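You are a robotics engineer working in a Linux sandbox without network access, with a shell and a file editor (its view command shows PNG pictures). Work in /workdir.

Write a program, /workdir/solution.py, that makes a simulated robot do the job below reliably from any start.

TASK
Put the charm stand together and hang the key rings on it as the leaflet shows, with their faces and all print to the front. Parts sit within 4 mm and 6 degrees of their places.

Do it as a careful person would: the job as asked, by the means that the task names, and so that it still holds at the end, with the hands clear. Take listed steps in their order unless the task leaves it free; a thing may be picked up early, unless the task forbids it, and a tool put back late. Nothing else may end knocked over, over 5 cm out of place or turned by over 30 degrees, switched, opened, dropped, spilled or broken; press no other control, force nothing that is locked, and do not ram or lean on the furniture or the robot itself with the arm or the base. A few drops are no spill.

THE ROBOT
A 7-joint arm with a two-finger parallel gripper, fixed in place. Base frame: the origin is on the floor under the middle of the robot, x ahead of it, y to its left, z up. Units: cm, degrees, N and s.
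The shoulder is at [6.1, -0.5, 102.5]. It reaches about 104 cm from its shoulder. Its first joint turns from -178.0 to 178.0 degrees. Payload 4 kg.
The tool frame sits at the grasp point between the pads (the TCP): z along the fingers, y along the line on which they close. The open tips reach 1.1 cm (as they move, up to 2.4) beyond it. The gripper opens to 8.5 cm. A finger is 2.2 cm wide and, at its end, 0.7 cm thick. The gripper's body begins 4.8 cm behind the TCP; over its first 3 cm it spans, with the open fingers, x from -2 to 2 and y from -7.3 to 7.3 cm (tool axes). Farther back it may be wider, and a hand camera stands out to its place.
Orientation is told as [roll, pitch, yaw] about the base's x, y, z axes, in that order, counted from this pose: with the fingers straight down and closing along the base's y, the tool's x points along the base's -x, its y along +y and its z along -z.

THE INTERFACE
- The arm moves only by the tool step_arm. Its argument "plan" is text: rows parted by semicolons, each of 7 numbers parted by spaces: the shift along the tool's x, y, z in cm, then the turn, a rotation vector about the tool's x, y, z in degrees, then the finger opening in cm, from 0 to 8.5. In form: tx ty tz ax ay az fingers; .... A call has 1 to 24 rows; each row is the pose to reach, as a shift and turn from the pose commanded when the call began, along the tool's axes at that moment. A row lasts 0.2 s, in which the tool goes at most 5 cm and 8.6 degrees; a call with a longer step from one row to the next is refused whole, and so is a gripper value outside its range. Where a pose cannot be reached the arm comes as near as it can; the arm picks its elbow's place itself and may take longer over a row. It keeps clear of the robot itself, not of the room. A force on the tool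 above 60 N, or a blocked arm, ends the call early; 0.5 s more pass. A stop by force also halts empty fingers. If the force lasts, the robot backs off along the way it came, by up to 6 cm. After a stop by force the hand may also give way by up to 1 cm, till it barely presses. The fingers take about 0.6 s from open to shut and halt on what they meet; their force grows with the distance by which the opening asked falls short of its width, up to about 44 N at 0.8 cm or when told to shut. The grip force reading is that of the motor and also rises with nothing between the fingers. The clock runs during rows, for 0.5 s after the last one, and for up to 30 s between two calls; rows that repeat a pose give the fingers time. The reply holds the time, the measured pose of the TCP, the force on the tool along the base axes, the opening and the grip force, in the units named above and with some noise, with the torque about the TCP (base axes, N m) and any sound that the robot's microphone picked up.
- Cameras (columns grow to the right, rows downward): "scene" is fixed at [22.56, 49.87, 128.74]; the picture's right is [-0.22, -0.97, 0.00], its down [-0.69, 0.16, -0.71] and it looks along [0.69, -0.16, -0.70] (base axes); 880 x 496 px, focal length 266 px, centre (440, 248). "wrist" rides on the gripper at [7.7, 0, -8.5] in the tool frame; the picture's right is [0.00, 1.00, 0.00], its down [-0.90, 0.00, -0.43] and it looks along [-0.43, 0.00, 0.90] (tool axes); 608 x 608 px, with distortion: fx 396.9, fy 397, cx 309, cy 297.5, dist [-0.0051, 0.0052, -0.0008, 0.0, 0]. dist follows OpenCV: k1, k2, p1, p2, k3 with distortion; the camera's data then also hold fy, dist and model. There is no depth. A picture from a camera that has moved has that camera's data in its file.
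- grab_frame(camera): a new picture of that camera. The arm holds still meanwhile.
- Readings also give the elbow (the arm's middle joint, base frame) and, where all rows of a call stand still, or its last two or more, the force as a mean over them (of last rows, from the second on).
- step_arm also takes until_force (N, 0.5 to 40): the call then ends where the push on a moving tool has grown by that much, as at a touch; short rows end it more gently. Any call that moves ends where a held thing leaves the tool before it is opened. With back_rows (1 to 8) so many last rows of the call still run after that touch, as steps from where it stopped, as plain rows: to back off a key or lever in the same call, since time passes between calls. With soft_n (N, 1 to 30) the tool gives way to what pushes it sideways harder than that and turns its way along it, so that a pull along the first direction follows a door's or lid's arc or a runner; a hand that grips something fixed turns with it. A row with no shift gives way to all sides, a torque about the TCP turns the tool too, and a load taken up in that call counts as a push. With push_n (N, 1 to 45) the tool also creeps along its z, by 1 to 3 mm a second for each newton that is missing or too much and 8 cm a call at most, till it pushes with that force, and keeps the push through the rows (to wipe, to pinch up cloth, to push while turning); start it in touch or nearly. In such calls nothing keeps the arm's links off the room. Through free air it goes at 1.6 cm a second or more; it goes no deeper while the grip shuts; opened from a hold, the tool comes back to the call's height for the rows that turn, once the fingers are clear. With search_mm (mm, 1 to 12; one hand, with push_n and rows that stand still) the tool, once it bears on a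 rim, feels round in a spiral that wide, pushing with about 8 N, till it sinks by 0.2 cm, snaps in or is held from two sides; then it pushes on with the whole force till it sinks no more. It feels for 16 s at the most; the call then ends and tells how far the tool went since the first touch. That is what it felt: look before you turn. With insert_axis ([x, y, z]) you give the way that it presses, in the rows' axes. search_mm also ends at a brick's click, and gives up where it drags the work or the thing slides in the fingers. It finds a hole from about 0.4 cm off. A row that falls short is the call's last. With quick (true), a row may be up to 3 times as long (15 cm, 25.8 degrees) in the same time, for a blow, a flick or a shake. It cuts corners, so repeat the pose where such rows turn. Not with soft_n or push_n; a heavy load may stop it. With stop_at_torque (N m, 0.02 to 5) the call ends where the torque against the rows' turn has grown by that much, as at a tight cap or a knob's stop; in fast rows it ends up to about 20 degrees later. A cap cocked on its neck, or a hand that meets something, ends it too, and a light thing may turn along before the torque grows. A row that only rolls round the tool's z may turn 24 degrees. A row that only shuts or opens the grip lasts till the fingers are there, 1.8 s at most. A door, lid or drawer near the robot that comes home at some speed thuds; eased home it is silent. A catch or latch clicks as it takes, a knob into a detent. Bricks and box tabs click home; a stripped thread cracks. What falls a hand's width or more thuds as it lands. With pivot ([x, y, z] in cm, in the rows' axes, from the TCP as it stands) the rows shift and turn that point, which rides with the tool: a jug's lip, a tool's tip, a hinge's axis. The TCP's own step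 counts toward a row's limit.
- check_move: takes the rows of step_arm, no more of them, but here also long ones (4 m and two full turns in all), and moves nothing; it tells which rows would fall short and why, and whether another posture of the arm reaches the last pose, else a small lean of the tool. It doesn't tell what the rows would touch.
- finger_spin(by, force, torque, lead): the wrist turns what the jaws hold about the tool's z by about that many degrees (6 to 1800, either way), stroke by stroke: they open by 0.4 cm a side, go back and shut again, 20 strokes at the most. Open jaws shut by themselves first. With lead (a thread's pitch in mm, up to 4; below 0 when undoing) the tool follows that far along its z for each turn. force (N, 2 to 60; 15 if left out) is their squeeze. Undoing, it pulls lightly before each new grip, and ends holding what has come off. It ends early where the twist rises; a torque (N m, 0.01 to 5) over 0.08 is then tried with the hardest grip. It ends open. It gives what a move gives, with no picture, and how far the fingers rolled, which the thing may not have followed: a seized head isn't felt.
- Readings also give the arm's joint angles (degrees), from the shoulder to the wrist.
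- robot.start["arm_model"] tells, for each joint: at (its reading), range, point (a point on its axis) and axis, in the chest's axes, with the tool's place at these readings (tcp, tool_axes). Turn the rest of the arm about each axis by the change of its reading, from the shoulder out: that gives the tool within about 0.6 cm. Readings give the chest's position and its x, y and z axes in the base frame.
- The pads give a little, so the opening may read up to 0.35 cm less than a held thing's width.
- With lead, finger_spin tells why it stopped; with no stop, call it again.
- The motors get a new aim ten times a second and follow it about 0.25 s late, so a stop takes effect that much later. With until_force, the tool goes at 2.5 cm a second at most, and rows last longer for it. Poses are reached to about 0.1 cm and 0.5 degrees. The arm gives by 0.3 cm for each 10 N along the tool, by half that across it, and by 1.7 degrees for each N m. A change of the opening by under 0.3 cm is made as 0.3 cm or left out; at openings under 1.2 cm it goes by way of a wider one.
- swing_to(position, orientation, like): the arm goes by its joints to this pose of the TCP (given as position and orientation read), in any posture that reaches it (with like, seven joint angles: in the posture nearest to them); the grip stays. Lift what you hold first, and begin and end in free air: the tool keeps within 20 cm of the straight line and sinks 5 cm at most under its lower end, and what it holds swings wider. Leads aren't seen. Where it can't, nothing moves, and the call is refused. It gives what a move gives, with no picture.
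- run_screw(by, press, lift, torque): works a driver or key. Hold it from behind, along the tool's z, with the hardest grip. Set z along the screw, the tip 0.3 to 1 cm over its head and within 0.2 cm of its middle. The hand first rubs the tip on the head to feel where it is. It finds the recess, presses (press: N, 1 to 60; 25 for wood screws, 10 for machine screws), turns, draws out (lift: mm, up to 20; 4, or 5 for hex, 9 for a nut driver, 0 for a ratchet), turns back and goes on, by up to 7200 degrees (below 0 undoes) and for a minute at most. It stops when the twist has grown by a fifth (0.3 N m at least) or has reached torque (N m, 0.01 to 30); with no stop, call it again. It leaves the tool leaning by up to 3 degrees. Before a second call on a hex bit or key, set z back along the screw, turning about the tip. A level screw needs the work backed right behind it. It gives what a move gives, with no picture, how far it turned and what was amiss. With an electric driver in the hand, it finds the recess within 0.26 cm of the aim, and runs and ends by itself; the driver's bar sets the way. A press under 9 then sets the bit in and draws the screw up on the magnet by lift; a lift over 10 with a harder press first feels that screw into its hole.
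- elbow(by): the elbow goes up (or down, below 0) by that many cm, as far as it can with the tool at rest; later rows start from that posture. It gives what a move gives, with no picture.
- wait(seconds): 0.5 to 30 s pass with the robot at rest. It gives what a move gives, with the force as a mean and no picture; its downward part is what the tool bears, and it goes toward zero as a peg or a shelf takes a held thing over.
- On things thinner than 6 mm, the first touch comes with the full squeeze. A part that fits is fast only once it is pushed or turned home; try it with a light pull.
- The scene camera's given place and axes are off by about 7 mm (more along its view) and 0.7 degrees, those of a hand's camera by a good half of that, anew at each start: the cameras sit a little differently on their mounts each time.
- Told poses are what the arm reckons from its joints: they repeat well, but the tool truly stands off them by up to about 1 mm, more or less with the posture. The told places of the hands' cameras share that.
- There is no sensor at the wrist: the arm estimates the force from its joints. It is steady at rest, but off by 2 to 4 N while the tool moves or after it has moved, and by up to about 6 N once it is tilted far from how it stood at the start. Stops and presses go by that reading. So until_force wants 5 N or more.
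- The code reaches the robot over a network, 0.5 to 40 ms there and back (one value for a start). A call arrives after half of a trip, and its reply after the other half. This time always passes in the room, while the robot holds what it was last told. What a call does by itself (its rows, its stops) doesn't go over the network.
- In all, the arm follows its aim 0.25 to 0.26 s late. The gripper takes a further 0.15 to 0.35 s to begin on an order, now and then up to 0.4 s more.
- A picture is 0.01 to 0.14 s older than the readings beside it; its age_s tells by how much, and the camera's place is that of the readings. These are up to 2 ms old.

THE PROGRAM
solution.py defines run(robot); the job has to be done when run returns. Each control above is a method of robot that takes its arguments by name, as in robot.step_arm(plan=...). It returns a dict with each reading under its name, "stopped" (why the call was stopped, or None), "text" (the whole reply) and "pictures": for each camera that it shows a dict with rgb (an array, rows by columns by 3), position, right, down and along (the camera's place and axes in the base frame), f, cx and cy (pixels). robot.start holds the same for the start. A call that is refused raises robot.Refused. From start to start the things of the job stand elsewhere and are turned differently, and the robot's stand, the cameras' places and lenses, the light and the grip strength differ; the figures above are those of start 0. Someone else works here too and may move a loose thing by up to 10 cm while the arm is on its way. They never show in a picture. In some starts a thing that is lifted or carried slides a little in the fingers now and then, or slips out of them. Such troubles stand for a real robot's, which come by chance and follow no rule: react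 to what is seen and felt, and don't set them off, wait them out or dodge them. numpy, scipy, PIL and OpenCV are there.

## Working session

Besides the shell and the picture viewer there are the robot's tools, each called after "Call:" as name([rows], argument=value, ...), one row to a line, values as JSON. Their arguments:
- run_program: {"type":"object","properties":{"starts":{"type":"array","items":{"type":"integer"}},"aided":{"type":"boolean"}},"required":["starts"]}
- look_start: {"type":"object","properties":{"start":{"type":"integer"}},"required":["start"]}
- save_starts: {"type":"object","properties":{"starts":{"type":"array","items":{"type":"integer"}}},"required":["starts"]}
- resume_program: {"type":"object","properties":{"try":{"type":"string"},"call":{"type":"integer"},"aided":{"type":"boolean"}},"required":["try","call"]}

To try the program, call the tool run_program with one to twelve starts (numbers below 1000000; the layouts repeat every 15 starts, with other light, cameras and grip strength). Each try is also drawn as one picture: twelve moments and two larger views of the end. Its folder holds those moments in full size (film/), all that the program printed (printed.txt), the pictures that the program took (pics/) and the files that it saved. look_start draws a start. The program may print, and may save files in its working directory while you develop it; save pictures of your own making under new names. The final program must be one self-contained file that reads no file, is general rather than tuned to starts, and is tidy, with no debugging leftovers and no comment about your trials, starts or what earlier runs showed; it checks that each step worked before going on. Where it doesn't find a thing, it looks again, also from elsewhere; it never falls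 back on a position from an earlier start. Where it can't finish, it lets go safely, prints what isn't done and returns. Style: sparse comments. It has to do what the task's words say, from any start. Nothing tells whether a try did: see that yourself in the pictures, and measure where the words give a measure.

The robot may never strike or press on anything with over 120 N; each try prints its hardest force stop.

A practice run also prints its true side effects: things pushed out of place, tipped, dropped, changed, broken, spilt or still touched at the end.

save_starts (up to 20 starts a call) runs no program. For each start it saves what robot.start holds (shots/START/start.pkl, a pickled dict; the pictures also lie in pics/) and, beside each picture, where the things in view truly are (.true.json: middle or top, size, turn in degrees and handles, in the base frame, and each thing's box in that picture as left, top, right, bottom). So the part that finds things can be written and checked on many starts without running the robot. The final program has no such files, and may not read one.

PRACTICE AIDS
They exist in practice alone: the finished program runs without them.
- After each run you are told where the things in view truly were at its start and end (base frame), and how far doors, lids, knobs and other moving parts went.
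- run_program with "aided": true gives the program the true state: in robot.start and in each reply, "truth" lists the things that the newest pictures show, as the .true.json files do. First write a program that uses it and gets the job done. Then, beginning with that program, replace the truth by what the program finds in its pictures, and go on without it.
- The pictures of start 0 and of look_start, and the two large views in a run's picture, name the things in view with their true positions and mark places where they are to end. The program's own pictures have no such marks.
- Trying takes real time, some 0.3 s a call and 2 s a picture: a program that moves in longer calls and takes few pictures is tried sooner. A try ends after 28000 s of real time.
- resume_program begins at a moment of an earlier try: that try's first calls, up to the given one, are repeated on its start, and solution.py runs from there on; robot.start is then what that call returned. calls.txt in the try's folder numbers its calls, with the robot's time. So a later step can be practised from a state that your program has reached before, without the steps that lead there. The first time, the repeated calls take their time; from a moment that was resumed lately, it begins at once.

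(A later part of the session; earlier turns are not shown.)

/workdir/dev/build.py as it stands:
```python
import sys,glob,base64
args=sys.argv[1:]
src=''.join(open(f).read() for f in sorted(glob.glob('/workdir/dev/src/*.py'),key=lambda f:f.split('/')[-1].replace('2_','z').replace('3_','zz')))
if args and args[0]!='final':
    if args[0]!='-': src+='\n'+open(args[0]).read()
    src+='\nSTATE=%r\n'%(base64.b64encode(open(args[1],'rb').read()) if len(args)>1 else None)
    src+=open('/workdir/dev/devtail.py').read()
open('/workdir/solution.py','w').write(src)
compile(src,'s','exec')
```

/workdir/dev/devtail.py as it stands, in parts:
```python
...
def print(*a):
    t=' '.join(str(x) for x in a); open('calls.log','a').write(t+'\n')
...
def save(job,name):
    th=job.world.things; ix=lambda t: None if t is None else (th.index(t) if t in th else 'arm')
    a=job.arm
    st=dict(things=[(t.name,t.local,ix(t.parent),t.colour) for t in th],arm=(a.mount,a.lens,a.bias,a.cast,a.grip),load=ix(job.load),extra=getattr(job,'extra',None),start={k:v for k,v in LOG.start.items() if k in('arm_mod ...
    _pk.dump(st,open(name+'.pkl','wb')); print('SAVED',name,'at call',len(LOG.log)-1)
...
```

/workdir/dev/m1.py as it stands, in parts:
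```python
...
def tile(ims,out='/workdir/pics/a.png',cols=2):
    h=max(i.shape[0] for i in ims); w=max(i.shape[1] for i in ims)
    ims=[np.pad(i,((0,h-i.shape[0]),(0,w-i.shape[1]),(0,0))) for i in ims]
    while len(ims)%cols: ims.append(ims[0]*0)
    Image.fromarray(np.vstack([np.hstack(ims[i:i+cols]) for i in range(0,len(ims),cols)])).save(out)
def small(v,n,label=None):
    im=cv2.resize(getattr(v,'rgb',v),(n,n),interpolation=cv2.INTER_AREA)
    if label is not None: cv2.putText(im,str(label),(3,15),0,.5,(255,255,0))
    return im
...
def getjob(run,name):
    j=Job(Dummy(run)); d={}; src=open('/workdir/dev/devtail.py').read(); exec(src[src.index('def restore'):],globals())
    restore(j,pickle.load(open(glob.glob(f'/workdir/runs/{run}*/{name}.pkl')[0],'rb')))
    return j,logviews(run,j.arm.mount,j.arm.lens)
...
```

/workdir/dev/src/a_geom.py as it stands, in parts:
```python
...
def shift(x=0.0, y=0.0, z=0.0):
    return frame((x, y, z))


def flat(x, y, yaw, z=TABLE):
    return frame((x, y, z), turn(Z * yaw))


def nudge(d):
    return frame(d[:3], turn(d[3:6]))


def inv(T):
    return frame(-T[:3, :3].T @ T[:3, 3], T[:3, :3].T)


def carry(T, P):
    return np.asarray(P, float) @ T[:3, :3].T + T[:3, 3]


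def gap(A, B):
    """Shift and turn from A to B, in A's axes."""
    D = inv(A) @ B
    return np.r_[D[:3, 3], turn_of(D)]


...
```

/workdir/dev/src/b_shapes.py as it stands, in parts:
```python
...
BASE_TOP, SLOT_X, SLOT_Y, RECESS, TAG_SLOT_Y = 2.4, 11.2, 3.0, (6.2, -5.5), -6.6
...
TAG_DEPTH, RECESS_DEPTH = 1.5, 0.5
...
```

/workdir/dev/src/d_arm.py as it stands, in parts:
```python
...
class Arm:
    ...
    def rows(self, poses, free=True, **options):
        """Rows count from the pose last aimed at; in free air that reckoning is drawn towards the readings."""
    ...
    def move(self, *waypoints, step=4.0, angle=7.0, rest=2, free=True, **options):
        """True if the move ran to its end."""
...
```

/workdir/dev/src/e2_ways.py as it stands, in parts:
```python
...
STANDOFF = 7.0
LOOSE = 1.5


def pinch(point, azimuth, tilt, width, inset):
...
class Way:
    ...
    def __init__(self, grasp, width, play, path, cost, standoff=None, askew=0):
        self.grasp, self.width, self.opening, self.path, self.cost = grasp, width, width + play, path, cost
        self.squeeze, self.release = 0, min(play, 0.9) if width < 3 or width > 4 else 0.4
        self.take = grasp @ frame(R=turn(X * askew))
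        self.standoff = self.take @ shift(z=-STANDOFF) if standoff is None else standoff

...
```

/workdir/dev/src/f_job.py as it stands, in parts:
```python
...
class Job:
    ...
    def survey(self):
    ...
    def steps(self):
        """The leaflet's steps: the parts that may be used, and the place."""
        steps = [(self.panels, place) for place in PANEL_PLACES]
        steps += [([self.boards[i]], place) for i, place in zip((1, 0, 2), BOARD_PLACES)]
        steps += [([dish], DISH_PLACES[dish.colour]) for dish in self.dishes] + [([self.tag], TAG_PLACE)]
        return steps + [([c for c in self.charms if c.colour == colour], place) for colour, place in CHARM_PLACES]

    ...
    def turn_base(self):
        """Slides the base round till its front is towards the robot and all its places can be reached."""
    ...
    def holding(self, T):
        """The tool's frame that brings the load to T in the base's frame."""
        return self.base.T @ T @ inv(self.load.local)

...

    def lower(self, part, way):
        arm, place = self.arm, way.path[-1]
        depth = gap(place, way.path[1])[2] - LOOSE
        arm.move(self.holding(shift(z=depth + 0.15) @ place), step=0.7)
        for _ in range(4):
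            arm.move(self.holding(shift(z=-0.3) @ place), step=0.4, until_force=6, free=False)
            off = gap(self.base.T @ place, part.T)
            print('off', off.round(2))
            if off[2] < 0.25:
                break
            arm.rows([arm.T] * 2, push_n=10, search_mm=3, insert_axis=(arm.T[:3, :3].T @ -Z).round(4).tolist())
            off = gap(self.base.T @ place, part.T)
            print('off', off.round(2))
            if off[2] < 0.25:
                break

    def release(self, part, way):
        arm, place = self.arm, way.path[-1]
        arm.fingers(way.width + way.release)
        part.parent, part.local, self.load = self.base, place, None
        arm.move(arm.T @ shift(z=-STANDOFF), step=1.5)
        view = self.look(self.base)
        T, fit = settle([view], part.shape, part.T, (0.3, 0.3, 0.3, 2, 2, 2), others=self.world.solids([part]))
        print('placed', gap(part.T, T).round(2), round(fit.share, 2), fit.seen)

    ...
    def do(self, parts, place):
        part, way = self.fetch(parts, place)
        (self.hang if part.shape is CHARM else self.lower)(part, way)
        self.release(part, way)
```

```bash
cd /workdir; cut -c1-190 runs/017_start1/calls.log | tail -n +14 | grep -v '^  #' 
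```

```text
green dish (array([51.55, -0.46, 73.89]), 0.0)
leaflet (array([92.85, 35.05, 74.76]), -46.7)
pot (array([85.27, -8.74, 74.02]), 0.0)
pot (array([ 78.94, -15.1 ,  74.02]), 0.0)
hues [ 53.  53. 136. 150.  70. 240.  67. 243.] ['orange', 'orange', 'green', 'green', 'yellow', 'blue', 'yellow', 'blue']
slide [8.17 8.12 8.07 8.02 7.97 7.92] [17]
look base [ 0.04 -0.03  0.01  0.01  0.   -0.15] 0.98 156
look base [-0.    0.05  0.13  0.    0.01  0.09] 0.98 118
down True [ 0.01  0.02 -0.05 -0.27  0.01 -0.08]
slid True
look base [-0.    0.15 -0.18  0.02 -0.02  0.36] 0.94 151
slide [8.17 8.12 8.07 8.02 7.97 7.92] []
STEP side panel 1.5 tilt 50
look panel holder [ 0.03  0.03 -0.06 -0.1  -0.05 -0.  ] 0.81 550
approach True [ 0.03 -0.01  0.05  0.25 -0.07  0.08]
held [-0.03  0.01 -0.05 -0.25  0.07 -0.08] 0.89
load [-0.02 -0.    0.05 -0.   -0.91 -0.07] 0.86 91 [0.02 0.03 0.17]
look base [ 0.02  0.05  0.05  0.   -0.01  0.06] 0.99 90
load [-0.03 -0.    0.12  0.   -0.54  0.  ] 0.85 90 [0.03 0.05 0.17]
look base [-0.03 -0.01 -0.   -0.   -0.   -0.08] 0.98 72
load [-0.01 -0.    0.02  0.01 -0.07  0.03] 0.86 90 [0.03 0.05 0.17]
off [-0.01 -0.05  1.29  0.38 -0.23  0.12]
off [-0.06 -0.03 -0.25  0.89 -0.53  0.73]
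look base [ 0.03 -0.16  0.04  0.03  0.01 -0.11] 0.77 415
placed [-0.02 -0.23 -0.1  -0.73  0.08 -0.12] 0.77 249
STEP side panel 1.5 tilt 50
look panel holder [-0.02 -0.04  0.04 -0.01 -0.04  0.38] 0.95 410
approach True [ 0.05  0.01  0.02 -0.13  0.09  0.54]
held [-0.06  0.   -0.02  0.06 -0.09 -0.48] 0.93
load [-0.03 -0.    0.08 -0.03 -0.78 -0.07] 0.84 90 [0.02 0.04 0.18]
look base [-0.03 -0.01 -0.03  0.01  0.01  0.14] 0.91 94
load [-0.02 -0.    0.11  0.01 -0.47  0.  ] 0.87 91 [0.02 0.04 0.16]
look base [ 0.02  0.01  0.   -0.    0.    0.08] 0.96 71
load [ 0.07  0.   -0.23  0.02  1.03  0.06] 0.86 88 [0.02 0.03 0.17]
off [ 0.01 -0.03  1.64  0.23 -0.31  0.35]
off [ 0.07 -0.18 -0.02  0.62 -0.69 -1.01]
look base [ 0.03 -0.19 -0.03  0.08 -0.02 -0.69] 0.84 435
placed [-0.02 -0.26  0.24 -0.37  0.   -0.26] 0.8 272
STEP rail 0.36 tilt 18
look rail holder [ 0.   -0.02 -0.03  0.06 -0.06  0.01] 0.91 777
approach True [ 0.04  0.04 -0.03 -0.16 -0.18 -0.18]
held [-0.03 -0.02  0.02 -0.21 -0.12  0.09] 0.93
load [ 0.04  0.   -0.01 -0.01 -0.38  0.09] 0.94 135 [0.08 0.1  0.98]
look base [ 0.01 -0.03 -0.03  0.02  0.06  0.01] 0.87 487
load [ 0.04 -0.02 -0.06  0.03 -0.49 -0.03] 0.95 128 [0.08 0.11 1.06]
look base [-0.02  0.01  0.03 -0.01 -0.01 -0.04] 0.83 439
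load [ 0.05  0.01 -0.03 -0.   -0.7  -0.02] 0.94 129 [0.08 0.1  1.  ]
SAVED hover at call 69
ERR (0, 0, 0) [ 0.01  0.01  3.32 -0.1   0.08  0.09]
off [ 0.01 -0.02  0.29  0.27  0.08  0.02]
wig 0.15 [-0.07  0.01  0.29 -0.1  -0.12 -0.21]
off [-0.04  0.01  0.29 -0.1  -0.12 -0.11]
wig 0.3 [ 0.08  0.03  0.3   0.27 -0.32 -0.17]
off [ 0.09  0.05  0.29  0.46 -0.32 -0.11]
wig 0.45 [-0.02  0.05  0.27  0.09 -0.22 -0.04]
off [-0.02  0.04  0.27  0.09 -0.22  0.06]
wig 0.6 [-0.01  0.05  0.26  0.09 -0.22 -0.34]
off [ 0.02  0.05  0.25  0.18 -0.22 -0.31]
wig 0.6 [ 0.05  0.04  0.25  0.09 -0.32 -0.34]
off [ 0.07  0.06  0.25  0.18 -0.22 -0.31]
wig 0.8 [-0.01  0.05  0.25  0.27 -0.22 -0.48]
off [-0.    0.05  0.25  0.37 -0.22 -0.34]
wig 0.8 [ 0.04 -0.03  0.22  0.18 -0.32 -0.11]
off [ 0.06 -0.02  0.22  0.46 -0.32 -0.01]
look base [-0.3  -0.    0.01 -0.06  0.05  0.07] 0.89 437
load [ 0.04 -0.   -0.02  0.01 -0.02 -0.03] 0.73 129 [0.08 0.1  1.06]
ERR (0.12, 0, 0) [ 0.14 -0.01  3.27 -0.11 -0.21  0.05]
off [ 0.18 -0.04  0.24 -0.11 -0.21  0.05]
wig 0.15 [ 0.14 -0.    0.24  0.07 -0.3  -0.18]
off [ 0.15 -0.    0.23  0.17 -0.3  -0.15]
wig 0.3 [ 0.15  0.02  0.21 -0.02 -0.3  -0.21]
off [ 0.18  0.03  0.21  0.17 -0.3  -0.15]
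wig 0.45 [ 0.15  0.    0.2   0.26 -0.31 -0.11]
off [ 0.17  0.01  0.2   0.26 -0.31 -0.11]
wig 0.6 [ 0.2   0.06  0.18  0.26 -0.41 -0.21]
off [ 0.23  0.06  0.19  0.36 -0.41 -0.18]
look base [ 0.05  0.07  0.01 -0.02  0.01 -0.32] 0.85 451
load [-0.02  0.   -0.04 -0.02 -0.24  0.04] 0.76 129 [0.08 0.11 1.07]
ERR (0, 0.12, 0) [ 0.09  0.18  3.31 -0.01 -0.06  0.3 ]
off [ 0.04  0.16  1.62  0.09 -0.16  0.24]
wig 0.15 [-0.03  0.05  1.43  0.09  0.04 -0.26]
off [ 0.06  0.06  0.93  0.18  0.24 -0.23]
wig 0.3 [-0.07  0.13  0.8  -0.29 -0.16 -0.1 ]
off [-0.03  0.08  0.22 -0.19 -0.76 -0.17]
wig 0.45 [-0.09  0.15  0.2   0.09  0.54 -0.16]
off [-0.02  0.16  0.15  0.18  0.54 -0.13]
look base [-0.07  0.14  0.02 -0.07 -0.05 -0.27] 0.87 436
load [ 0.04 -0.   -0.08 -0.01  0.09  0.03] 0.73 129 [0.08 0.1  1.03]
ERR (0.12, -0.12, 0.4) [ 0.09 -0.09  3.3  -0.01  0.08  0.22]
off [ 0.17 -0.05  0.25 -0.01  0.08  0.42]
wig 0.15 [ 0.11 -0.11  0.26  0.28 -0.02  0.32]
off [ 0.17 -0.08  0.26  0.37 -0.12  0.26]
wig 0.3 [ 0.08 -0.11  0.26  0.09 -0.12  0.36]
off [ 0.16 -0.07  0.25  0.18 -0.22  0.29]
wig 0.45 [ 0.08 -0.09  0.26 -0.1  -0.22  0.29]
off [ 0.13 -0.05  0.24  0.09 -0.32  0.26]
wig 0.6 [ 0.08 -0.1   0.24 -0.19 -0.22  0.05]
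off [ 0.12 -0.09  0.23 -0.01 -0.22  0.02]
wig 0.6 [ 0.13 -0.1   0.24  0.18 -0.22  0.19]
off [ 0.19 -0.06  0.22  0.28 -0.32  0.12]
wig 0.8 [ 0.13 -0.19  0.2  -0.48 -0.22  0.25]
off [ 0.16 -0.17  0.19 -0.19 -0.22  0.35]
look base [-0.25 -0.14 -0.02 -0.05  0.05  0.06] 0.9 445
load [-0.03 -0.   -0.04 -0.   -0.24  0.01] 0.74 127 [0.08 0.1  1.03]
ERR (-0.2, 0.15, -0.6) [-0.23  0.13  3.31 -0.29  0.01 -0.39]
off [-0.21  0.16  2.97 -0.1   0.01 -0.63]
wig 0.15 [-0.18  0.15  2.85  0.19  0.31 -0.62]
off [-0.2   0.15  2.39  0.19  0.41 -0.62]
wig 0.3 [-0.21  0.17  2.21 -0.   -0.49 -0.79]
off [-0.22  0.19  1.63 -0.1  -0.79 -0.83]
wig 0.45 [-0.19  0.11  1.48 -0.1   0.31 -0.52]
off [-0.15  0.13  0.98 -0.   -0.19 -0.49]
wig 0.6 [-0.16  0.16  0.86 -0.1   0.51 -0.82]
off [-0.23  0.15  0.17 -0.    0.81 -0.49]
look base [-0.35  0.18  0.02  0.05 -0.   -0.62] 0.88 432
load [ 0.02 -0.   -0.1  -0.01  0.51  0.01] 0.81 127 [0.07 0.1  0.99]
```

```bash
cd /workdir; cut -c1-170 runs/017_start1/calls.log | sed -n '/SAVED/,$p' | head -70
```

```text
SAVED hover at call 69
  #70 step_ t=190 p=[61.01, 39.4, 91.94] w=0.89 F=[2, 1, 0] q= 
ERR (0, 0, 0) [ 0.01  0.01  3.32 -0.1   0.08  0.09]
  #71 step_ until_force=6 t=193 p=[61.0, 39.35, 88.91] w=0.89 F=[1, 0, 1] q=[33, 51, -21, 61, -142, -62, 105] stopped in row 11: the force on the tool changed by as much 
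off [ 0.01 -0.02  0.29  0.27  0.08  0.02]
  #72 step_ t=198 p=[60.92, 39.43, 88.9] w=0.93 F=[1, -1, 3] q=[33, 51, -21, 61, -141, -63, 104] 
wig 0.15 [-0.07  0.01  0.29 -0.1  -0.12 -0.21]
  #73 step_ until_force=6 t=199 p=[60.95, 39.42, 88.9] w=0.89 F=[1, 0, 1] q= stopped in row 5: the force on the tool changed by as much as was asked; the commanded pose n
off [-0.04  0.01  0.29 -0.1  -0.12 -0.11]
  #74 step_ t=204 p=[61.05, 39.39, 88.91] w=0.93 F=[0, -1, 4] q=[33, 51, -22, 61, -141, -63, 104] 
wig 0.3 [ 0.08  0.03  0.3   0.27 -0.32 -0.17]
  #75 step_ until_force=6 t=206 p=[61.06, 39.39, 88.9] w=0.89 F=[-1, -1, 10] q= 
off [ 0.09  0.05  0.29  0.46 -0.32 -0.11]
  #76 step_ t=211 p=[60.97, 39.44, 88.88] w=0.89 F=[1, -1, 2] q=[33, 51, -21, 61, -141, -63, 104] 
wig 0.45 [-0.02  0.05  0.27  0.09 -0.22 -0.04]
  #77 step_ until_force=6 t=212 p=[60.97, 39.43, 88.88] w=0.89 F=[1, 0, 1] q= stopped in row 5: the force on the tool changed by as much as was asked; the commanded pose 
off [-0.02  0.04  0.27  0.09 -0.22  0.06]
  #78 step_ t=217 p=[60.98, 39.44, 88.87] w=0.89 F=[1, 0, 2] q=[33, 52, -22, 61, -140, -63, 104] 
wig 0.6 [-0.01  0.05  0.26  0.09 -0.22 -0.34]
  #79 step_ until_force=6 t=219 p=[61.01, 39.43, 88.86] w=0.89 F=[0, -2, 7] q= 
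off [ 0.02  0.05  0.25  0.18 -0.22 -0.31]
  #80 step_ t=224 p=[61.03, 39.42, 88.86] w=0.89 F=[1, 0, 4] q=[33, 51, -22, 61, -140, -63, 104] 
wig 0.6 [ 0.05  0.04  0.25  0.09 -0.32 -0.34]
  #81 step_ until_force=6 t=225 p=[61.06, 39.42, 88.86] w=0.93 F=[0, -1, 8] q= 
off [ 0.07  0.06  0.25  0.18 -0.22 -0.31]
  #82 step_ t=230 p=[60.98, 39.43, 88.86] w=0.89 F=[1, 0, 3] q=[33, 51, -22, 61, -141, -63, 104] 
wig 0.8 [-0.01  0.05  0.25  0.27 -0.22 -0.48]
  #83 step_ until_force=6 t=231 p=[60.98, 39.42, 88.86] w=0.93 F=[0, -1, 8] q= 
off [-0.    0.05  0.25  0.37 -0.22 -0.34]
  #84 step_ t=236 p=[61.0, 39.34, 88.83] w=0.89 F=[0, 0, 2] q=[33, 51, -22, 61, -141, -63, 104] 
wig 0.8 [ 0.04 -0.03  0.22  0.18 -0.32 -0.11]
  #85 step_ until_force=6 t=237 p=[61.02, 39.33, 88.83] w=0.89 F=[-1, 0, 7] q= 
off [ 0.06 -0.02  0.22  0.46 -0.32 -0.01]
  #87 step_ t=240 p=[61.02, 39.4, 93.07] w=0.89 F=[1, 0, -1] q=[33, 49, -22, 58, -143, -68, 107] 
look base [-0.3  -0.    0.01 -0.06  0.05  0.07] 0.89 437
load [ 0.04 -0.   -0.02  0.01 -0.02 -0.03] 0.73 129 [0.08 0.1  1.06]
  #89 step_ t=241 p=[60.8, 39.45, 91.86] w=0.89 F=[1, 1, 1] q= 
ERR (0.12, 0, 0) [ 0.14 -0.01  3.27 -0.11 -0.21  0.05]
  #90 step_ until_force=6 t=244 p=[60.83, 39.4, 88.83] w=0.89 F=[1, 0, 2] q=[33, 51, -22, 61, -140, -63, 104] stopped in row 13: the force on the tool changed by as much 
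off [ 0.18 -0.04  0.24 -0.11 -0.21  0.05]
  #91 step_ t=249 p=[60.79, 39.44, 88.83] w=0.93 F=[0, -3, 3] q=[33, 51, -22, 61, -140, -63, 103] 
wig 0.15 [ 0.14 -0.    0.24  0.07 -0.3  -0.18]
  #92 step_ until_force=6 t=250 p=[60.8, 39.43, 88.82] w=0.93 F=[0, -3, 8] q= 
off [ 0.15 -0.    0.23  0.17 -0.3  -0.15]
  #93 step_ t=255 p=[60.81, 39.47, 88.8] w=0.93 F=[0, 0, 3] q=[33, 52, -23, 61, -140, -63, 103] 
wig 0.3 [ 0.15  0.02  0.21 -0.02 -0.3  -0.21]
  #94 step_ until_force=6 t=257 p=[60.83, 39.46, 88.8] w=0.93 F=[0, -1, 8] q= 
off [ 0.18  0.03  0.21  0.17 -0.3  -0.15]
  #95 step_ t=262 p=[60.8, 39.43, 88.79] w=0.89 F=[0, -1, 2] q=[33, 51, -22, 62, -140, -63, 103] 
wig 0.45 [ 0.15  0.    0.2   0.26 -0.31 -0.11]
  #96 step_ until_force=6 t=263 p=[60.82, 39.43, 88.79] w=0.89 F=[2, 0, 2] q= stopped in row 3: the force on the tool changed by as much as was asked; the commanded pose 
off [ 0.17  0.01  0.2   0.26 -0.31 -0.11]
  #97 step_ t=268 p=[60.85, 39.48, 88.77] w=0.89 F=[0, 0, 3] q=[32, 52, -23, 62, -139, -63, 103] 
wig 0.6 [ 0.2   0.06  0.18  0.26 -0.41 -0.21]
  #98 step_ until_force=6 t=269 p=[60.88, 39.46, 88.78] w=0.89 F=[-1, -1, 7] q= 
off [ 0.23  0.06  0.19  0.36 -0.41 -0.18]
  #100 step_ t=272 p=[60.83, 39.42, 93.09] w=0.89 F=[1, 1, -1] q=[32, 49, -24, 58, -141, -68, 106] 
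look base [ 0.05  0.07  0.01 -0.02  0.01 -0.32] 0.85 451
load [-0.02  0.   -0.04 -0.02 -0.24  0.04] 0.76 129 [0.08 0.11 1.07]
  #102 step_ t=274 p=[60.91, 39.68, 91.89] w=0.89 F=[0, -1, 1] q= 
ERR (0, 0.12, 0) [ 0.09  0.18  3.31 -0.01 -0.06  0.3 ]
  #103 step_ until_force=6 t=276 p=[60.85, 39.67, 90.19] w=0.89 F=[2, 0, 1] q=[33, 51, -23, 60, -140, -65, 104] stopped in row 8: the force on the tool changed by as much
off [ 0.04  0.16  1.62  0.09 -0.16  0.24]
  #104 step_ t=281 p=[60.77, 39.58, 90.01] w=0.89 F=[0, -1, -1] q=[32, 51, -24, 60, -139, -65, 103] 
wig 0.15 [-0.03  0.05  1.43  0.09  0.04 -0.26]
  #105 step_ until_force=6 t=282 p=[60.87, 39.55, 89.51] w=0.89 F=[2, 1, 1] q= stopped in row 5: the force on the tool changed by as much as was asked; the commanded pose
off [ 0.06  0.06  0.93  0.18  0.24 -0.23]
  #106 step_ t=287 p=[60.74, 39.69, 89.38] w=0.89 F=[1, 0, -1] q=[33, 52, -24, 60, -139, -65, 103] 
wig 0.3 [-0.07  0.13  0.8  -0.29 -0.16 -0.1 ]
  #107 step_ until_force=6 t=289 p=[60.72, 39.64, 88.79] w=0.89 F=[1, 0, 2] q= stopped in row 5: the force on the tool changed by as much as was asked; the commanded pose
```

```bash
cd /workdir
python3 - <<'E'
import re
p='/workdir/dev/src/f_job.py'; s=open(p).read()
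a=s.index("    def lower(self"); b=s.index("    def release(self")
s=s[:a]+'''    def lower(self, part, way):
        """Lowers the part into its seat; where it catches, it is rocked about with a light pressure."""
        arm, place = self.arm, way.path[-1]
        depth = gap(place, way.path[1])[2] - LOOSE
        arm.move(self.holding(shift(z=depth + 0.3) @ place), step=0.7)
        sway, last = 0, np.inf
        for _ in range(12):
            arm.move(self.holding(shift(z=-0.4) @ place), step=0.4, until_force=7, free=False)
            height = gap(self.base.T @ place, part.T)[2]
            print('off', gap(self.base.T @ place, part.T).round(2))
            if height < 0.4:
                return True
            sway, last = 0.15 if height < last - 0.4 else min(sway + 0.15, 0.8), height
            arm.rows([self.holding(shift(z=height - 0.15) @ place @ nudge(sway * d)) for d in way.sways], free=False)
        return False

'''+s[b:]
open(p,'w').write(s)
p='/workdir/dev/src/e2_ways.py'; s=open(p).read()
s=s.replace('''LOOSE = 1.5
''','''LOOSE = 1.5
PHASES = np.linspace(0, 2 * np.pi, 23)[:, None]
''')
s=s.replace('''        self.squeeze, self.release''','''        along, across = ((1, 0, 0, 0, 0, 0), (0, 0, 0, 0, 0, 5)) if width < 1 and path[-1][2, 3] > 5 else ((0, 1, 0, 0, 0, 0), (0.7, 0, 0, 0, 0, 0))
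        self.sways = np.sin(PHASES) * along + np.sin(2 * PHASES) * across
        self.squeeze, self.release''')
open(p,'w').write(s)
E
cat > dev/x7.py <<'E'
def run(robot):
    j=Job(robot); j.survey(); j.turn_base()
    for k,(parts,place) in enumerate(j.steps()):
        j.do(parts,place); save(j,f's{k}')
E
python3 dev/build.py dev/x7.py && echo ok
```

```text
ok
```

Call:
run_program(starts=[1])

```text
start 1: the program ran to its end; ended at 597 s after 303 calls; force stops 0; side effects: none; picture: runs/018_start1/film.png
truly, at the start (base frame, cm): slotted stand base middle [62.4, 38.4, 75.2], turned 62.0 degrees; stepped side panel middle [73.6, 18.0, 85.4], turned -39.0 degrees; stepped side panel middle [79.6, 13.3, 85.4], turned -39.0 degrees; peg rail middle [32.8, 38.3, 76.1], turned 50.0 degrees; peg rail middle [28.2, 42.1, 76.1], turned 50.0 degrees; header sign middle [22.6, 46.8, 78.4], turned 50.0 degrees; price tag middle [57.2, 9.4, 76.5], turned -31.0 degrees; pink clay dish middle [73.6, 0.7, 75.1], turned -130.0 degrees; green clay dish middle [51.5, -0.5, 75.1], turned 35.0 degrees; orange cat key ring middle [32.0, 21.8, 77.3], turned -27.0 degrees; green cat key ring middle [48.5, 13.3, 77.3], turned -27.0 degrees; orange cat key ring middle [37.5, 19.0, 77.3], turned -27.0 degrees; green cat key ring middle [43.0, 16.1, 77.3], turned -27.0 degrees; blue bear key ring middle [40.3, 24.3, 77.3], turned -27.0 degrees; yellow bear key ring middle [45.8, 21.4, 77.3], turned -27.0 degrees; blue bear key ring middle [51.3, 18.6, 77.3], turned -27.0 degrees
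truly, at the end (base frame, cm): slotted stand base middle [61.5, 39.6, 75.2], turned -13.0 degrees; stepped side panel middle [51.3, 45.1, 85.4], turned -13.0 degrees; stepped side panel middle [73.1, 40.1, 85.4], turned -13.0 degrees; peg rail middle [62.1, 42.3, 95.1], turned -13.0 degrees; peg rail middle [61.2, 38.4, 86.3], turned -13.0 degrees; header sign middle [63.0, 46.1, 97.5], turned -13.0 degrees; price tag middle [60.0, 33.2, 77.5], turned -13.0 degrees; pink clay dish middle [54.2, 35.7, 77.0], turned -82.0 degrees; green clay dish middle [66.4, 33.0, 77.0], turned 67.0 degrees; orange cat key ring middle [63.3, 36.6, 84.4], turned -20.0 degrees; green cat key ring middle [68.5, 36.2, 84.4], turned -13.0 degrees; orange cat key ring middle [53.7, 39.3, 84.4], turned -8.0 degrees; green cat key ring middle [58.7, 38.4, 84.4], turned -17.0 degrees; blue bear key ring middle [64.5, 41.3, 93.2], turned -21.0 degrees; yellow bear key ring middle [59.6, 42.3, 93.2], turned -7.0 degrees; blue bear key ring middle [54.6, 43.5, 93.2], turned -13.0 degrees
```

View /workdir/runs/018_start1/film.png

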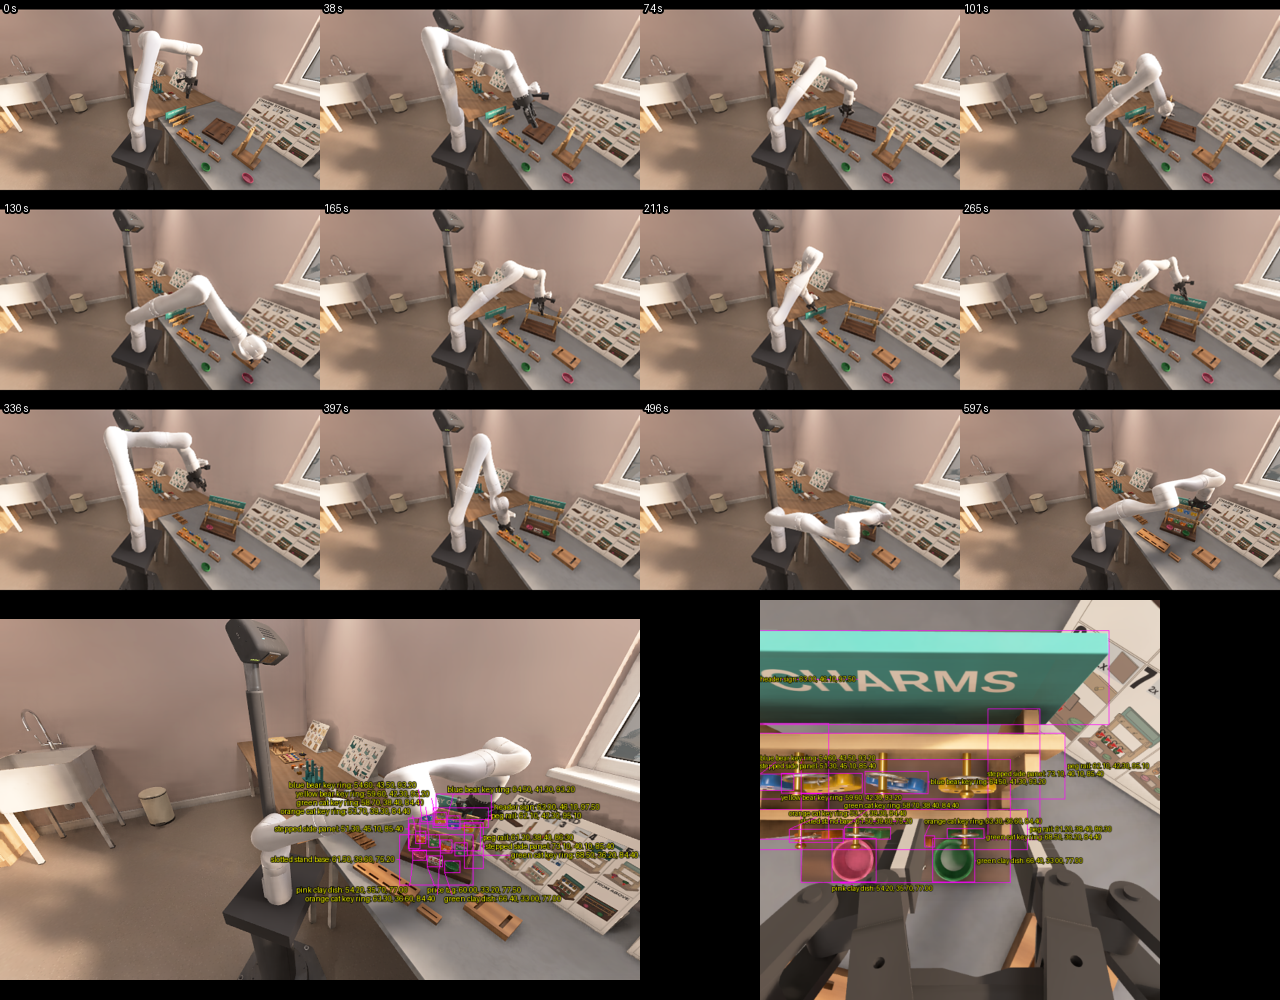

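```bash
cd /workdir; cut -c1-120 runs/018_start1/calls.log | tail -n +24 | grep -v '^  #' | grep -v '^SAVED' | sed -n '30,$p' | sed 's/  */ /g'
```

```text
placed [ 0.03 -0.15 0.21 -0.03 -0.14 0.14] 0.91 194
STEP rail 0.36 tilt 18
look rail holder [ 0.01 -0.02 -0.03 0.04 -0.08 0.04] 0.89 791
approach True [ 0.01 -0.09 0.11 -0.27 0.1 0.08]
held [-0.02 0.08 -0.11 0.27 -0.1 -0.08] 0.89
load [ 0.07 0.01 -0.02 0.03 -0.81 -0.07] 0.99 128 [0.09 0.11 1.1 ]
look base [-0.04 0. -0.05 -0.07 0.03 -0.15] 0.88 471
load [ 0.02 -0.02 -0.04 0. -0.25 0.05] 0.94 127 [0.08 0.11 1.04]
look base [-0.01 -0.01 0.03 -0.08 0.01 -0.03] 0.9 435
load [-0.01 0.01 0.03 -0. 0.07 -0. ] 0.91 129 [0.08 0.11 1.06]
off [ 0.06 -0. 0.21 -0.06 -0.02 0.03]
look base [0.01 0.01 0.01 0.05 0.03 0.04] 0.89 945
placed [-0.02 0.03 0.17 0.55 -0.03 0.06] 0.91 387
STEP rail 1.43 tilt 26
look rail holder [-0.02 0.03 0.06 0.05 -0.01 -0.02] 0.87 379
approach True [-0.01 -0.01 -0.03 0.22 -0.04 0.16]
held [ 0.01 0.01 0.03 -0.22 -0.06 -0.16] 0.89
load [-0.03 0.01 0.11 -0.01 -0.41 0.02] 0.95 142 [0.09 0.11 1.01]
look base [ 0.03 -0.03 -0.08 -0.01 0.01 0.06] 0.9 792
load [ 0.01 -0.02 0.02 0.01 0.15 0.05] 0.94 136 [0.1 0.12 1. ]
look base [ 0.02 -0.01 -0.02 0.01 -0.04 -0.01] 0.89 755
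load [ 0.08 0. -0.11 0.01 -0.82 -0.01] 1.0 135 [0.1 0.11 0.99]
off [ 0. 0.01 0.28 0.32 0.01 -0.09]
look base [-0.04 0.04 0.08 0.05 -0.08 -0.11] 0.86 1217
placed [ 0. 0.04 0.05 1.41 -0.56 0.11] 0.9 377
STEP header 1.3 tilt 34
look rail holder [-0.14 0. 0.04 0. 0. -0.02] 1.0 199
approach True [ 0.06 0.02 0.04 0.21 -0.15 0.02]
held [-0.06 -0.02 -0.04 -0.11 0.15 -0.02] 0.89
load [-0.16 0.02 0.22 -0.08 -1.32 0.13] 0.98 98 [0.26 0.21 1.1 ]
look base [ 0.02 0. -0.02 0.08 -0.04 0.14] 0.83 908
load [ 0.12 -0.03 -0.17 0.04 0.25 -0.06] 0.99 90 [0.26 0.21 1.2 ]
look base [-0. -0.01 0.01 0.04 -0.03 -0.02] 0.85 830
load [ 0.06 -0.01 -0.08 -0. -0.24 0. ] 0.99 86 [0.26 0.21 1.2 ]
off [ 0.02 0.06 1.73 0.34 -0.07 -0.18]
off [ 0.1 -0.01 1.75 0.09 -0.26 0.05]
off [ 0.02 -0.03 1.73 -0.07 -0.16 -0.16]
off [-0.08 0. 1.72 -0.07 0.14 0.04]
off [ 0.07 -0.03 1.72 -0.24 -0.16 0.02]
off [-0.03 0.02 1.69 0.25 0.03 -0.03]
off [-0.03 0.02 1.69 0.01 0.14 -0.01]
off [ 0.02 0. 1.68 -0.15 -0.16 -0.12]
off [-0.02 0. 1.66 0.09 0.04 -0.05]
off [ 0.08 -0.02 0.85 -0.07 0.64 0.03]
off [ 0.04 -0. 0.19 -0.23 -0.86 0.12]
look base [-0. -0.05 -0.01 -0.06 0.04 0.07] 0.8 1448
placed [0. 0.09 0.22 0.52 0.21 0.04] 0.93 319
STEP pink dish 1.34 tilt 35
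look pink dish [-0.06 -0.05 0.07 0. -0. -0. ] 0.99 122
approach True [ 0.06 -0.02 0.01 0.1 0. 0.07]
held [-0.08 0.01 0. -0. -0. -0.07] 5.22
load [ 0.01 -0. 0.01 0. -0.31 0. ] 0.99 106 [0.05 0.02 1.7 ]
look base [ 0. 0.03 0.17 -0.13 -0.03 -0.09] 0.74 521
load [-0. -0. 0. 0.01 0.2 0. ] 0.99 106 [0.05 0.02 1.75]
look base [-0.05 0.04 -0. -0.07 -0.09 -0.05] 0.81 295
load [ 0. -0. -0.02 0. 0.07 0. ] 0.96 106 [0.05 0.02 1.79]
off [ 0.01 0.04 -0.02 0.01 -0.3 0.16]
look base [ 0.06 -0.04 -0.07 0.03 0.04 -0.37] 0.74 665
placed [-0.01 0. 0.05 -0.21 -0.86 0. ] 0.97 122
STEP green dish 1.29 tilt 35
ease -0.37 [ 1. 0.16 -0.53 -0.45 1. -1.04 1. ]
look green dish [-0.05 0. 0.06 -0. -0. -0. ] 0.94 122
approach True [ 0. 0.07 0. 0.02 -0.19 0.09]
held [ 0.01 -0.05 0.03 0.02 -0.31 -0.01] 5.14
load [ 0.01 0. -0.02 -0. 0.33 -0. ] 0.98 101 [0.05 0.02 1.74]
look base [-0.03 0.03 -0.02 -0.02 0.1 0.26] 0.84 403
load [ 0.01 -0.01 -0.02 0.01 0.05 0. ] 0.98 102 [0.05 0.02 1.71]
look base [-0.02 0.02 0.03 0.04 0.05 -0.1 ] 0.89 232
load [ 0.01 -0. -0.01 0. -0.35 0. ] 0.99 103 [0.05 0.02 1.73]
off [ 0.05 -0. -0.05 0.16 0.13 0.25]
look base [ 0.01 -0.02 0.01 -0.06 0.06 0.35] 0.84 566
placed [ 0.02 -0. -0.04 0.09 -0.22 -0. ] 0.99 122
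STEP price tag 1.5 tilt 40
look tag holder [ 0. -0.01 0.03 -0.06 -0. -0.19] 0.98 194
approach True [ 0.03 0.01 0.07 0.49 0.02 -0.09]
held [-0.03 -0.01 -0.07 -0.43 -0.02 0.02] 5.0
load [-0.03 0. 0.08 -0.07 -0.55 0.09] 0.99 84 [0.13 0.17 0.18]
look base [-0.01 0.02 0.01 0.05 0.04 -0.06] 0.81 847
load [-0.05 0. 0.06 -0.05 0.02 0.06] 0.99 85 [0.12 0.16 0.15]
look base [ 0. -0.01 0.01 0.05 -0.05 -0. ] 0.81 500
load [-0.07 0. 0.09 -0.03 -0.15 0.02] 0.99 88 [0.12 0.16 0.17]
off [ 0.07 0.02 1.04 0.14 0.2 -0.16]
off [-0.01 -0.06 0.07 -0.16 -0.26 0.25]
look base [ 0. -0.03 0.06 -0.1 0.01 -0.09] 0.72 859
placed [-0.02 -0.02 0.39 -0.01 0.09 0.43] 0.93 88
STEP orange key ring 0.19 tilt 25
look key ring holder [-0.03 -0.01 -0.02 0. -0.02 -0.02] 0.94 295
approach True [ 0.01 0. 0.02 0.04 -0.21 0.02]
held [-0.01 -0.01 -0.02 -0.04 0.11 -0.02] 3.77
load [-0. 0. 0. -0. -0. -0.] 0.0 0 [0.3 0.3 2. ]
look base [ 0. 0.07 -0.11 0.03 0. 0.15] 0.81 715
load [ 0. 0. -0. -0. 0. -0.] 0.0 0 [0.3 0.3 2. ]
look base [-0.04 -0.07 -0.05 -0.18 0.04 0.06] 0.89 578
load [ 0. -0. -0. 0. 0. -0.] 0.0 0 [0.3 0.3 2. ]
hang True [-0.02 0. 0.05 0.19 0.03 -0.11]
hang True [ 0. 0.03 0.03 0.19 0.03 -0.11]
look base [ 0.02 -0.01 0.06 -0.09 -0.15 -0.15] 0.85 911
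placed [ 0. 0. 0. -0. -0. -0.] 0.0 0
STEP green key ring 0.85 tilt 42
ease -0.36 [-0.16 0.57 -1.28 -1.33 1. -2.59 1. ]
look key ring holder [ 0.03 -0.01 0.02 0.01 -0.01 0.04] 0.86 233
approach True [ 0.05 0.1 0.06 -0.16 0.12 -0.01]
held [-0.08 -0.16 -0.03 -0.08 -0.22 0.38] 3.77
load [-0. 0. 0. -0. 0. -0.] 0.0 0 [0.3 0.3 2. ]
look base [-0. 0.03 0.06 0.14 0.03 0.06] 0.77 812
load [ 0. -0. -0. 0. 0. -0.] 0.0 0 [0.3 0.3 2. ]
look base [-0.01 -0.03 -0.07 -0.14 -0.06 0.01] 0.78 706
load [ 0. -0. -0. -0. -0. -0.] 0.0 0 [0.3 0.3 2. ]
hang True [-0.02 0.05 0.05 0.14 0.04 -0. ]
hang True [-0.02 -0. 0.01 -0.26 -0.19 0.1 ]
look base [ 0.03 -0.01 -0.07 0.11 -0.03 0.04] 0.78 1037
placed [ 0. 0. 0. -0. -0. -0.] 0.0 0
STEP orange key ring 0.1 tilt 17
look key ring holder [-0. -0.01 0.01 -0.01 -0.01 -0.03] 0.88 268
approach True [ 0. 0.01 0.02 0.15 -0.2 -0.26]
held [-0.01 -0.02 0. -0.05 0.1 0.26] 3.77
load [-0. -0. 0. 0. 0. -0.] 0.0 0 [0.3 0.3 2. ]
look base [-0. 0.02 0.1 0.09 0.13 -0.12] 0.74 746
load [ 0. -0. -0. -0. 0. -0.] 0.0 0 [0.3 0.3 2. ]
look base [ 0.02 -0. -0.05 -0. 0.04 0.08] 0.69 662
load [ 0. -0. -0. 0. 0. -0.] 0.0 0 [0.3 0.3 2. ]
hang True [ 0.02 0.05 0.02 0.02 -0.24 -0.06]
hang True [ 0.03 0.05 0.03 -0.08 -0.24 -0.06]
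look base [-0. 0.01 0. 0.06 -0.12 -0.07] 0.71 1067
placed [ 0. 0. 0. -0. -0. -0.] 0.0 0
STEP green key ring 0.85 tilt 42
look key ring holder [-0.01 -0.02 0.03 -0.01 -0.02 -0.11] 0.91 220
approach True [ 0.01 0.03 0.02 0.21 -0.08 0.2 ]
held [-0.02 -0.04 -0.02 -0.11 0.08 -0.2 ] 3.77
load [-0. 0. 0. 0. 0. -0.] 0.0 0 [0.3 0.3 2. ]
look base [ 0.01 0.01 0.04 0.04 0.02 -0.12] 0.74 750
load [ 0. -0. -0. 0. 0. -0.] 0.0 0 [0.3 0.3 2. ]
look base [ 0.01 0.02 -0.1 -0.06 -0.1 0.06] 0.78 594
load [ 0. -0. -0. -0. 0. -0.] 0.0 0 [0.3 0.3 2. ]
hang True [-0.02 0.04 -0. 0.17 0.12 0.03]
hang True [-0.04 -0.04 0.13 0.27 0.05 -0.03]
look base [-0.01 -0.04 0.09 -0.09 0.22 -0.01] 0.76 935
placed [ 0. 0. 0. -0. -0. -0.] 0.0 0
STEP blue key ring 0.85 tilt 42
look key ring holder [-0.03 0.04 -0.06 -0. 0. 0.02] 0.87 150
approach True [-0.04 -0. -0. 0.04 0.06 -0.3 ]
held [ 0.04 -0. 0.02 -0.04 -0.06 0.3 ] 4.03
load [ 0. 0. -0. 0. 0. -0.] 0.0 0 [0.3 0.3 2. ]
look base [-0.04 -0.03 0.02 0.06 -0. -0.02] 0.73 1109
load [ 0. -0. -0. -0. 0. -0.] 0.0 0 [0.3 0.3 2. ]
look base [ 0.01 0.02 -0.02 0.03 -0.09 -0.06] 0.79 881
load [ 0. 0. -0. -0. 0. -0.] 0.0 0 [0.3 0.3 2. ]
hang True [-0.05 -0.03 -0.02 -0.24 0.09 0.1 ]
hang True [-0.01 0.04 0.01 -0.24 0.17 0.17]
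look base [ 0.02 0. 0.07 0.01 -0.04 -0. ] 0.77 1306
placed [ 0. 0. 0. -0. -0. -0.] 0.0 0
STEP yellow key ring 0.85 tilt 42
look key ring holder [ 0.06 0.02 0.01 -0. 0.02 0.04] 0.82 161
approach True [-0.02 -0. 0.07 -0.24 0.18 0.12]
held [ 0.02 0. -0.06 0.24 -0.18 -0.12] 4.03
load [-0. 0. -0. -0. 0. -0.] 0.0 0 [0.3 0.3 2. ]
look base [-0.01 -0.04 -0.03 -0.1 0.01 0.02] 0.7 1278
load [ 0. -0. -0. 0. 0. -0.] 0.0 0 [0.3 0.3 2. ]
look base [ 0.02 -0. 0.04 0.01 -0.09 0.01] 0.61 998
load [ 0. 0. -0. -0. 0. -0.] 0.0 0 [0.3 0.3 2. ]
hang True [ 0. -0.01 0.01 0.11 -0.1 0.05]
hang True [ 0. 0.06 0.03 0.11 -0.1 0.05]
look base [-0.01 0.04 0. 0.1 0.01 -0.08] 0.66 1470
placed [ 0. 0. 0. -0. -0. -0.] 0.0 0
STEP blue key ring 0.72 tilt 36
look key ring holder [ 0.02 -0.02 0.05 0. 0.03 0.03] 0.84 248
approach True [-0.03 -0.05 -0.04 -0.08 -0.22 0.07]
held [0.01 0.02 0.04 0.12 0.02 0.01] 4.03
load [-0. 0. 0. 0. 0. -0.] 0.0 0 [0.3 0.3 2. ]
look base [ 0.05 -0. -0.1 -0.03 0.01 0.17] 0.72 1349
load [ 0. 0. -0. -0. 0. -0.] 0.0 0 [0.3 0.3 2. ]
look base [-0.04 -0. -0.02 0.07 0.01 0.04] 0.76 963
load [ 0. 0. -0. -0. 0. -0.] 0.0 0 [0.3 0.3 2. ]
hang True [ 0.01 0.03 -0. 0.11 -0.15 -0.08]
hang True [-0.05 -0.02 0.08 0.01 0.17 0.36]
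look base [-0.06 0.03 0.12 0.09 0.05 -0.09] 0.63 1623
placed [ 0. 0. 0. -0. -0. -0.] 0.0 0
STEP yellow key ring 0.32 tilt 25
look key ring holder [-0.03 0.02 0.03 -0.01 0.02 -0.05] 0.91 227
approach True [-0.01 -0.02 -0. 0.04 0.13 0.07]
held [-0.01 0.02 0.02 -0.04 -0.13 -0.07] 4.03
load [ 0. -0. -0. 0. -0. -0.] 0.0 0 [0.3 0.3 2. ]
look base [ 0.04 -0.03 0.01 0.09 -0.1 0.07] 0.69 1094
load [ 0. -0. -0. -0. 0. -0.] 0.0 0 [0.3 0.3 2. ]
look base [ 0.02 0.01 -0.09 -0.01 0.12 0.2 ] 0.75 839
load [ 0. -0. -0. -0. 0. -0.] 0.0 0 [0.3 0.3 2. ]
hang True [-0.01 -0. -0. -0.07 -0.04 0.19]
hang True [-0.01 0.04 0.11 0.03 -0.04 0.19]
look base [-0.01 0.06 0.14 0.18 -0.04 -0.19] 0.68 1268
placed [ 0. 0. 0. -0. -0. -0.] 0.0 0
```

```bash
cd /workdir
cat > dev/t20.py <<'E'
exec(open('/workdir/dev/m1.py').read())
B=flat(61.5,39.6,-13)
for p in [(53.7,39.3),(58.7,38.4),(63.3,36.6),(68.5,36.2),(54.6,43.5),(59.6,42.3),(64.5,41.3),(61.2,38.4),(62.1,42.3),(63,46.1),(60,33.2),(54.2,35.7),(66.4,33)]: print(carry(inv(B),(*p,74))[:2].round(2),end=' ')
j,V=getjob('018','s15'); k=sorted(V); print(k[-42:])
tile([small(V[i],420,i) for i in k[-40:-25]],cols=5)
E
python3 dev/t20.py
```

```text
[-7.53 -2.05] [-2.46 -1.8 ] [ 2.43 -2.52] [ 7.59 -1.74] [-7.6   2.25] [-2.46  2.2 ] [2.54 2.33] [-0.02 -1.24] [-0.02  2.77] [-0.    6.67] [-0.02 -6.57] [-6.24 -5.44] [ 6.26 -5.33] [193, 197, 199, 201, 204, 207, 209, 213, 215, 217, 220, 223, 225, 229, 231, 233, 236, 239, 241, 245, 247, 249, 252, 255, 257, 261, 263, 265, 268, 271, 273, 277, 279, 281, 284, 287, 289, 293, 295, 297, 300, 303]
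```

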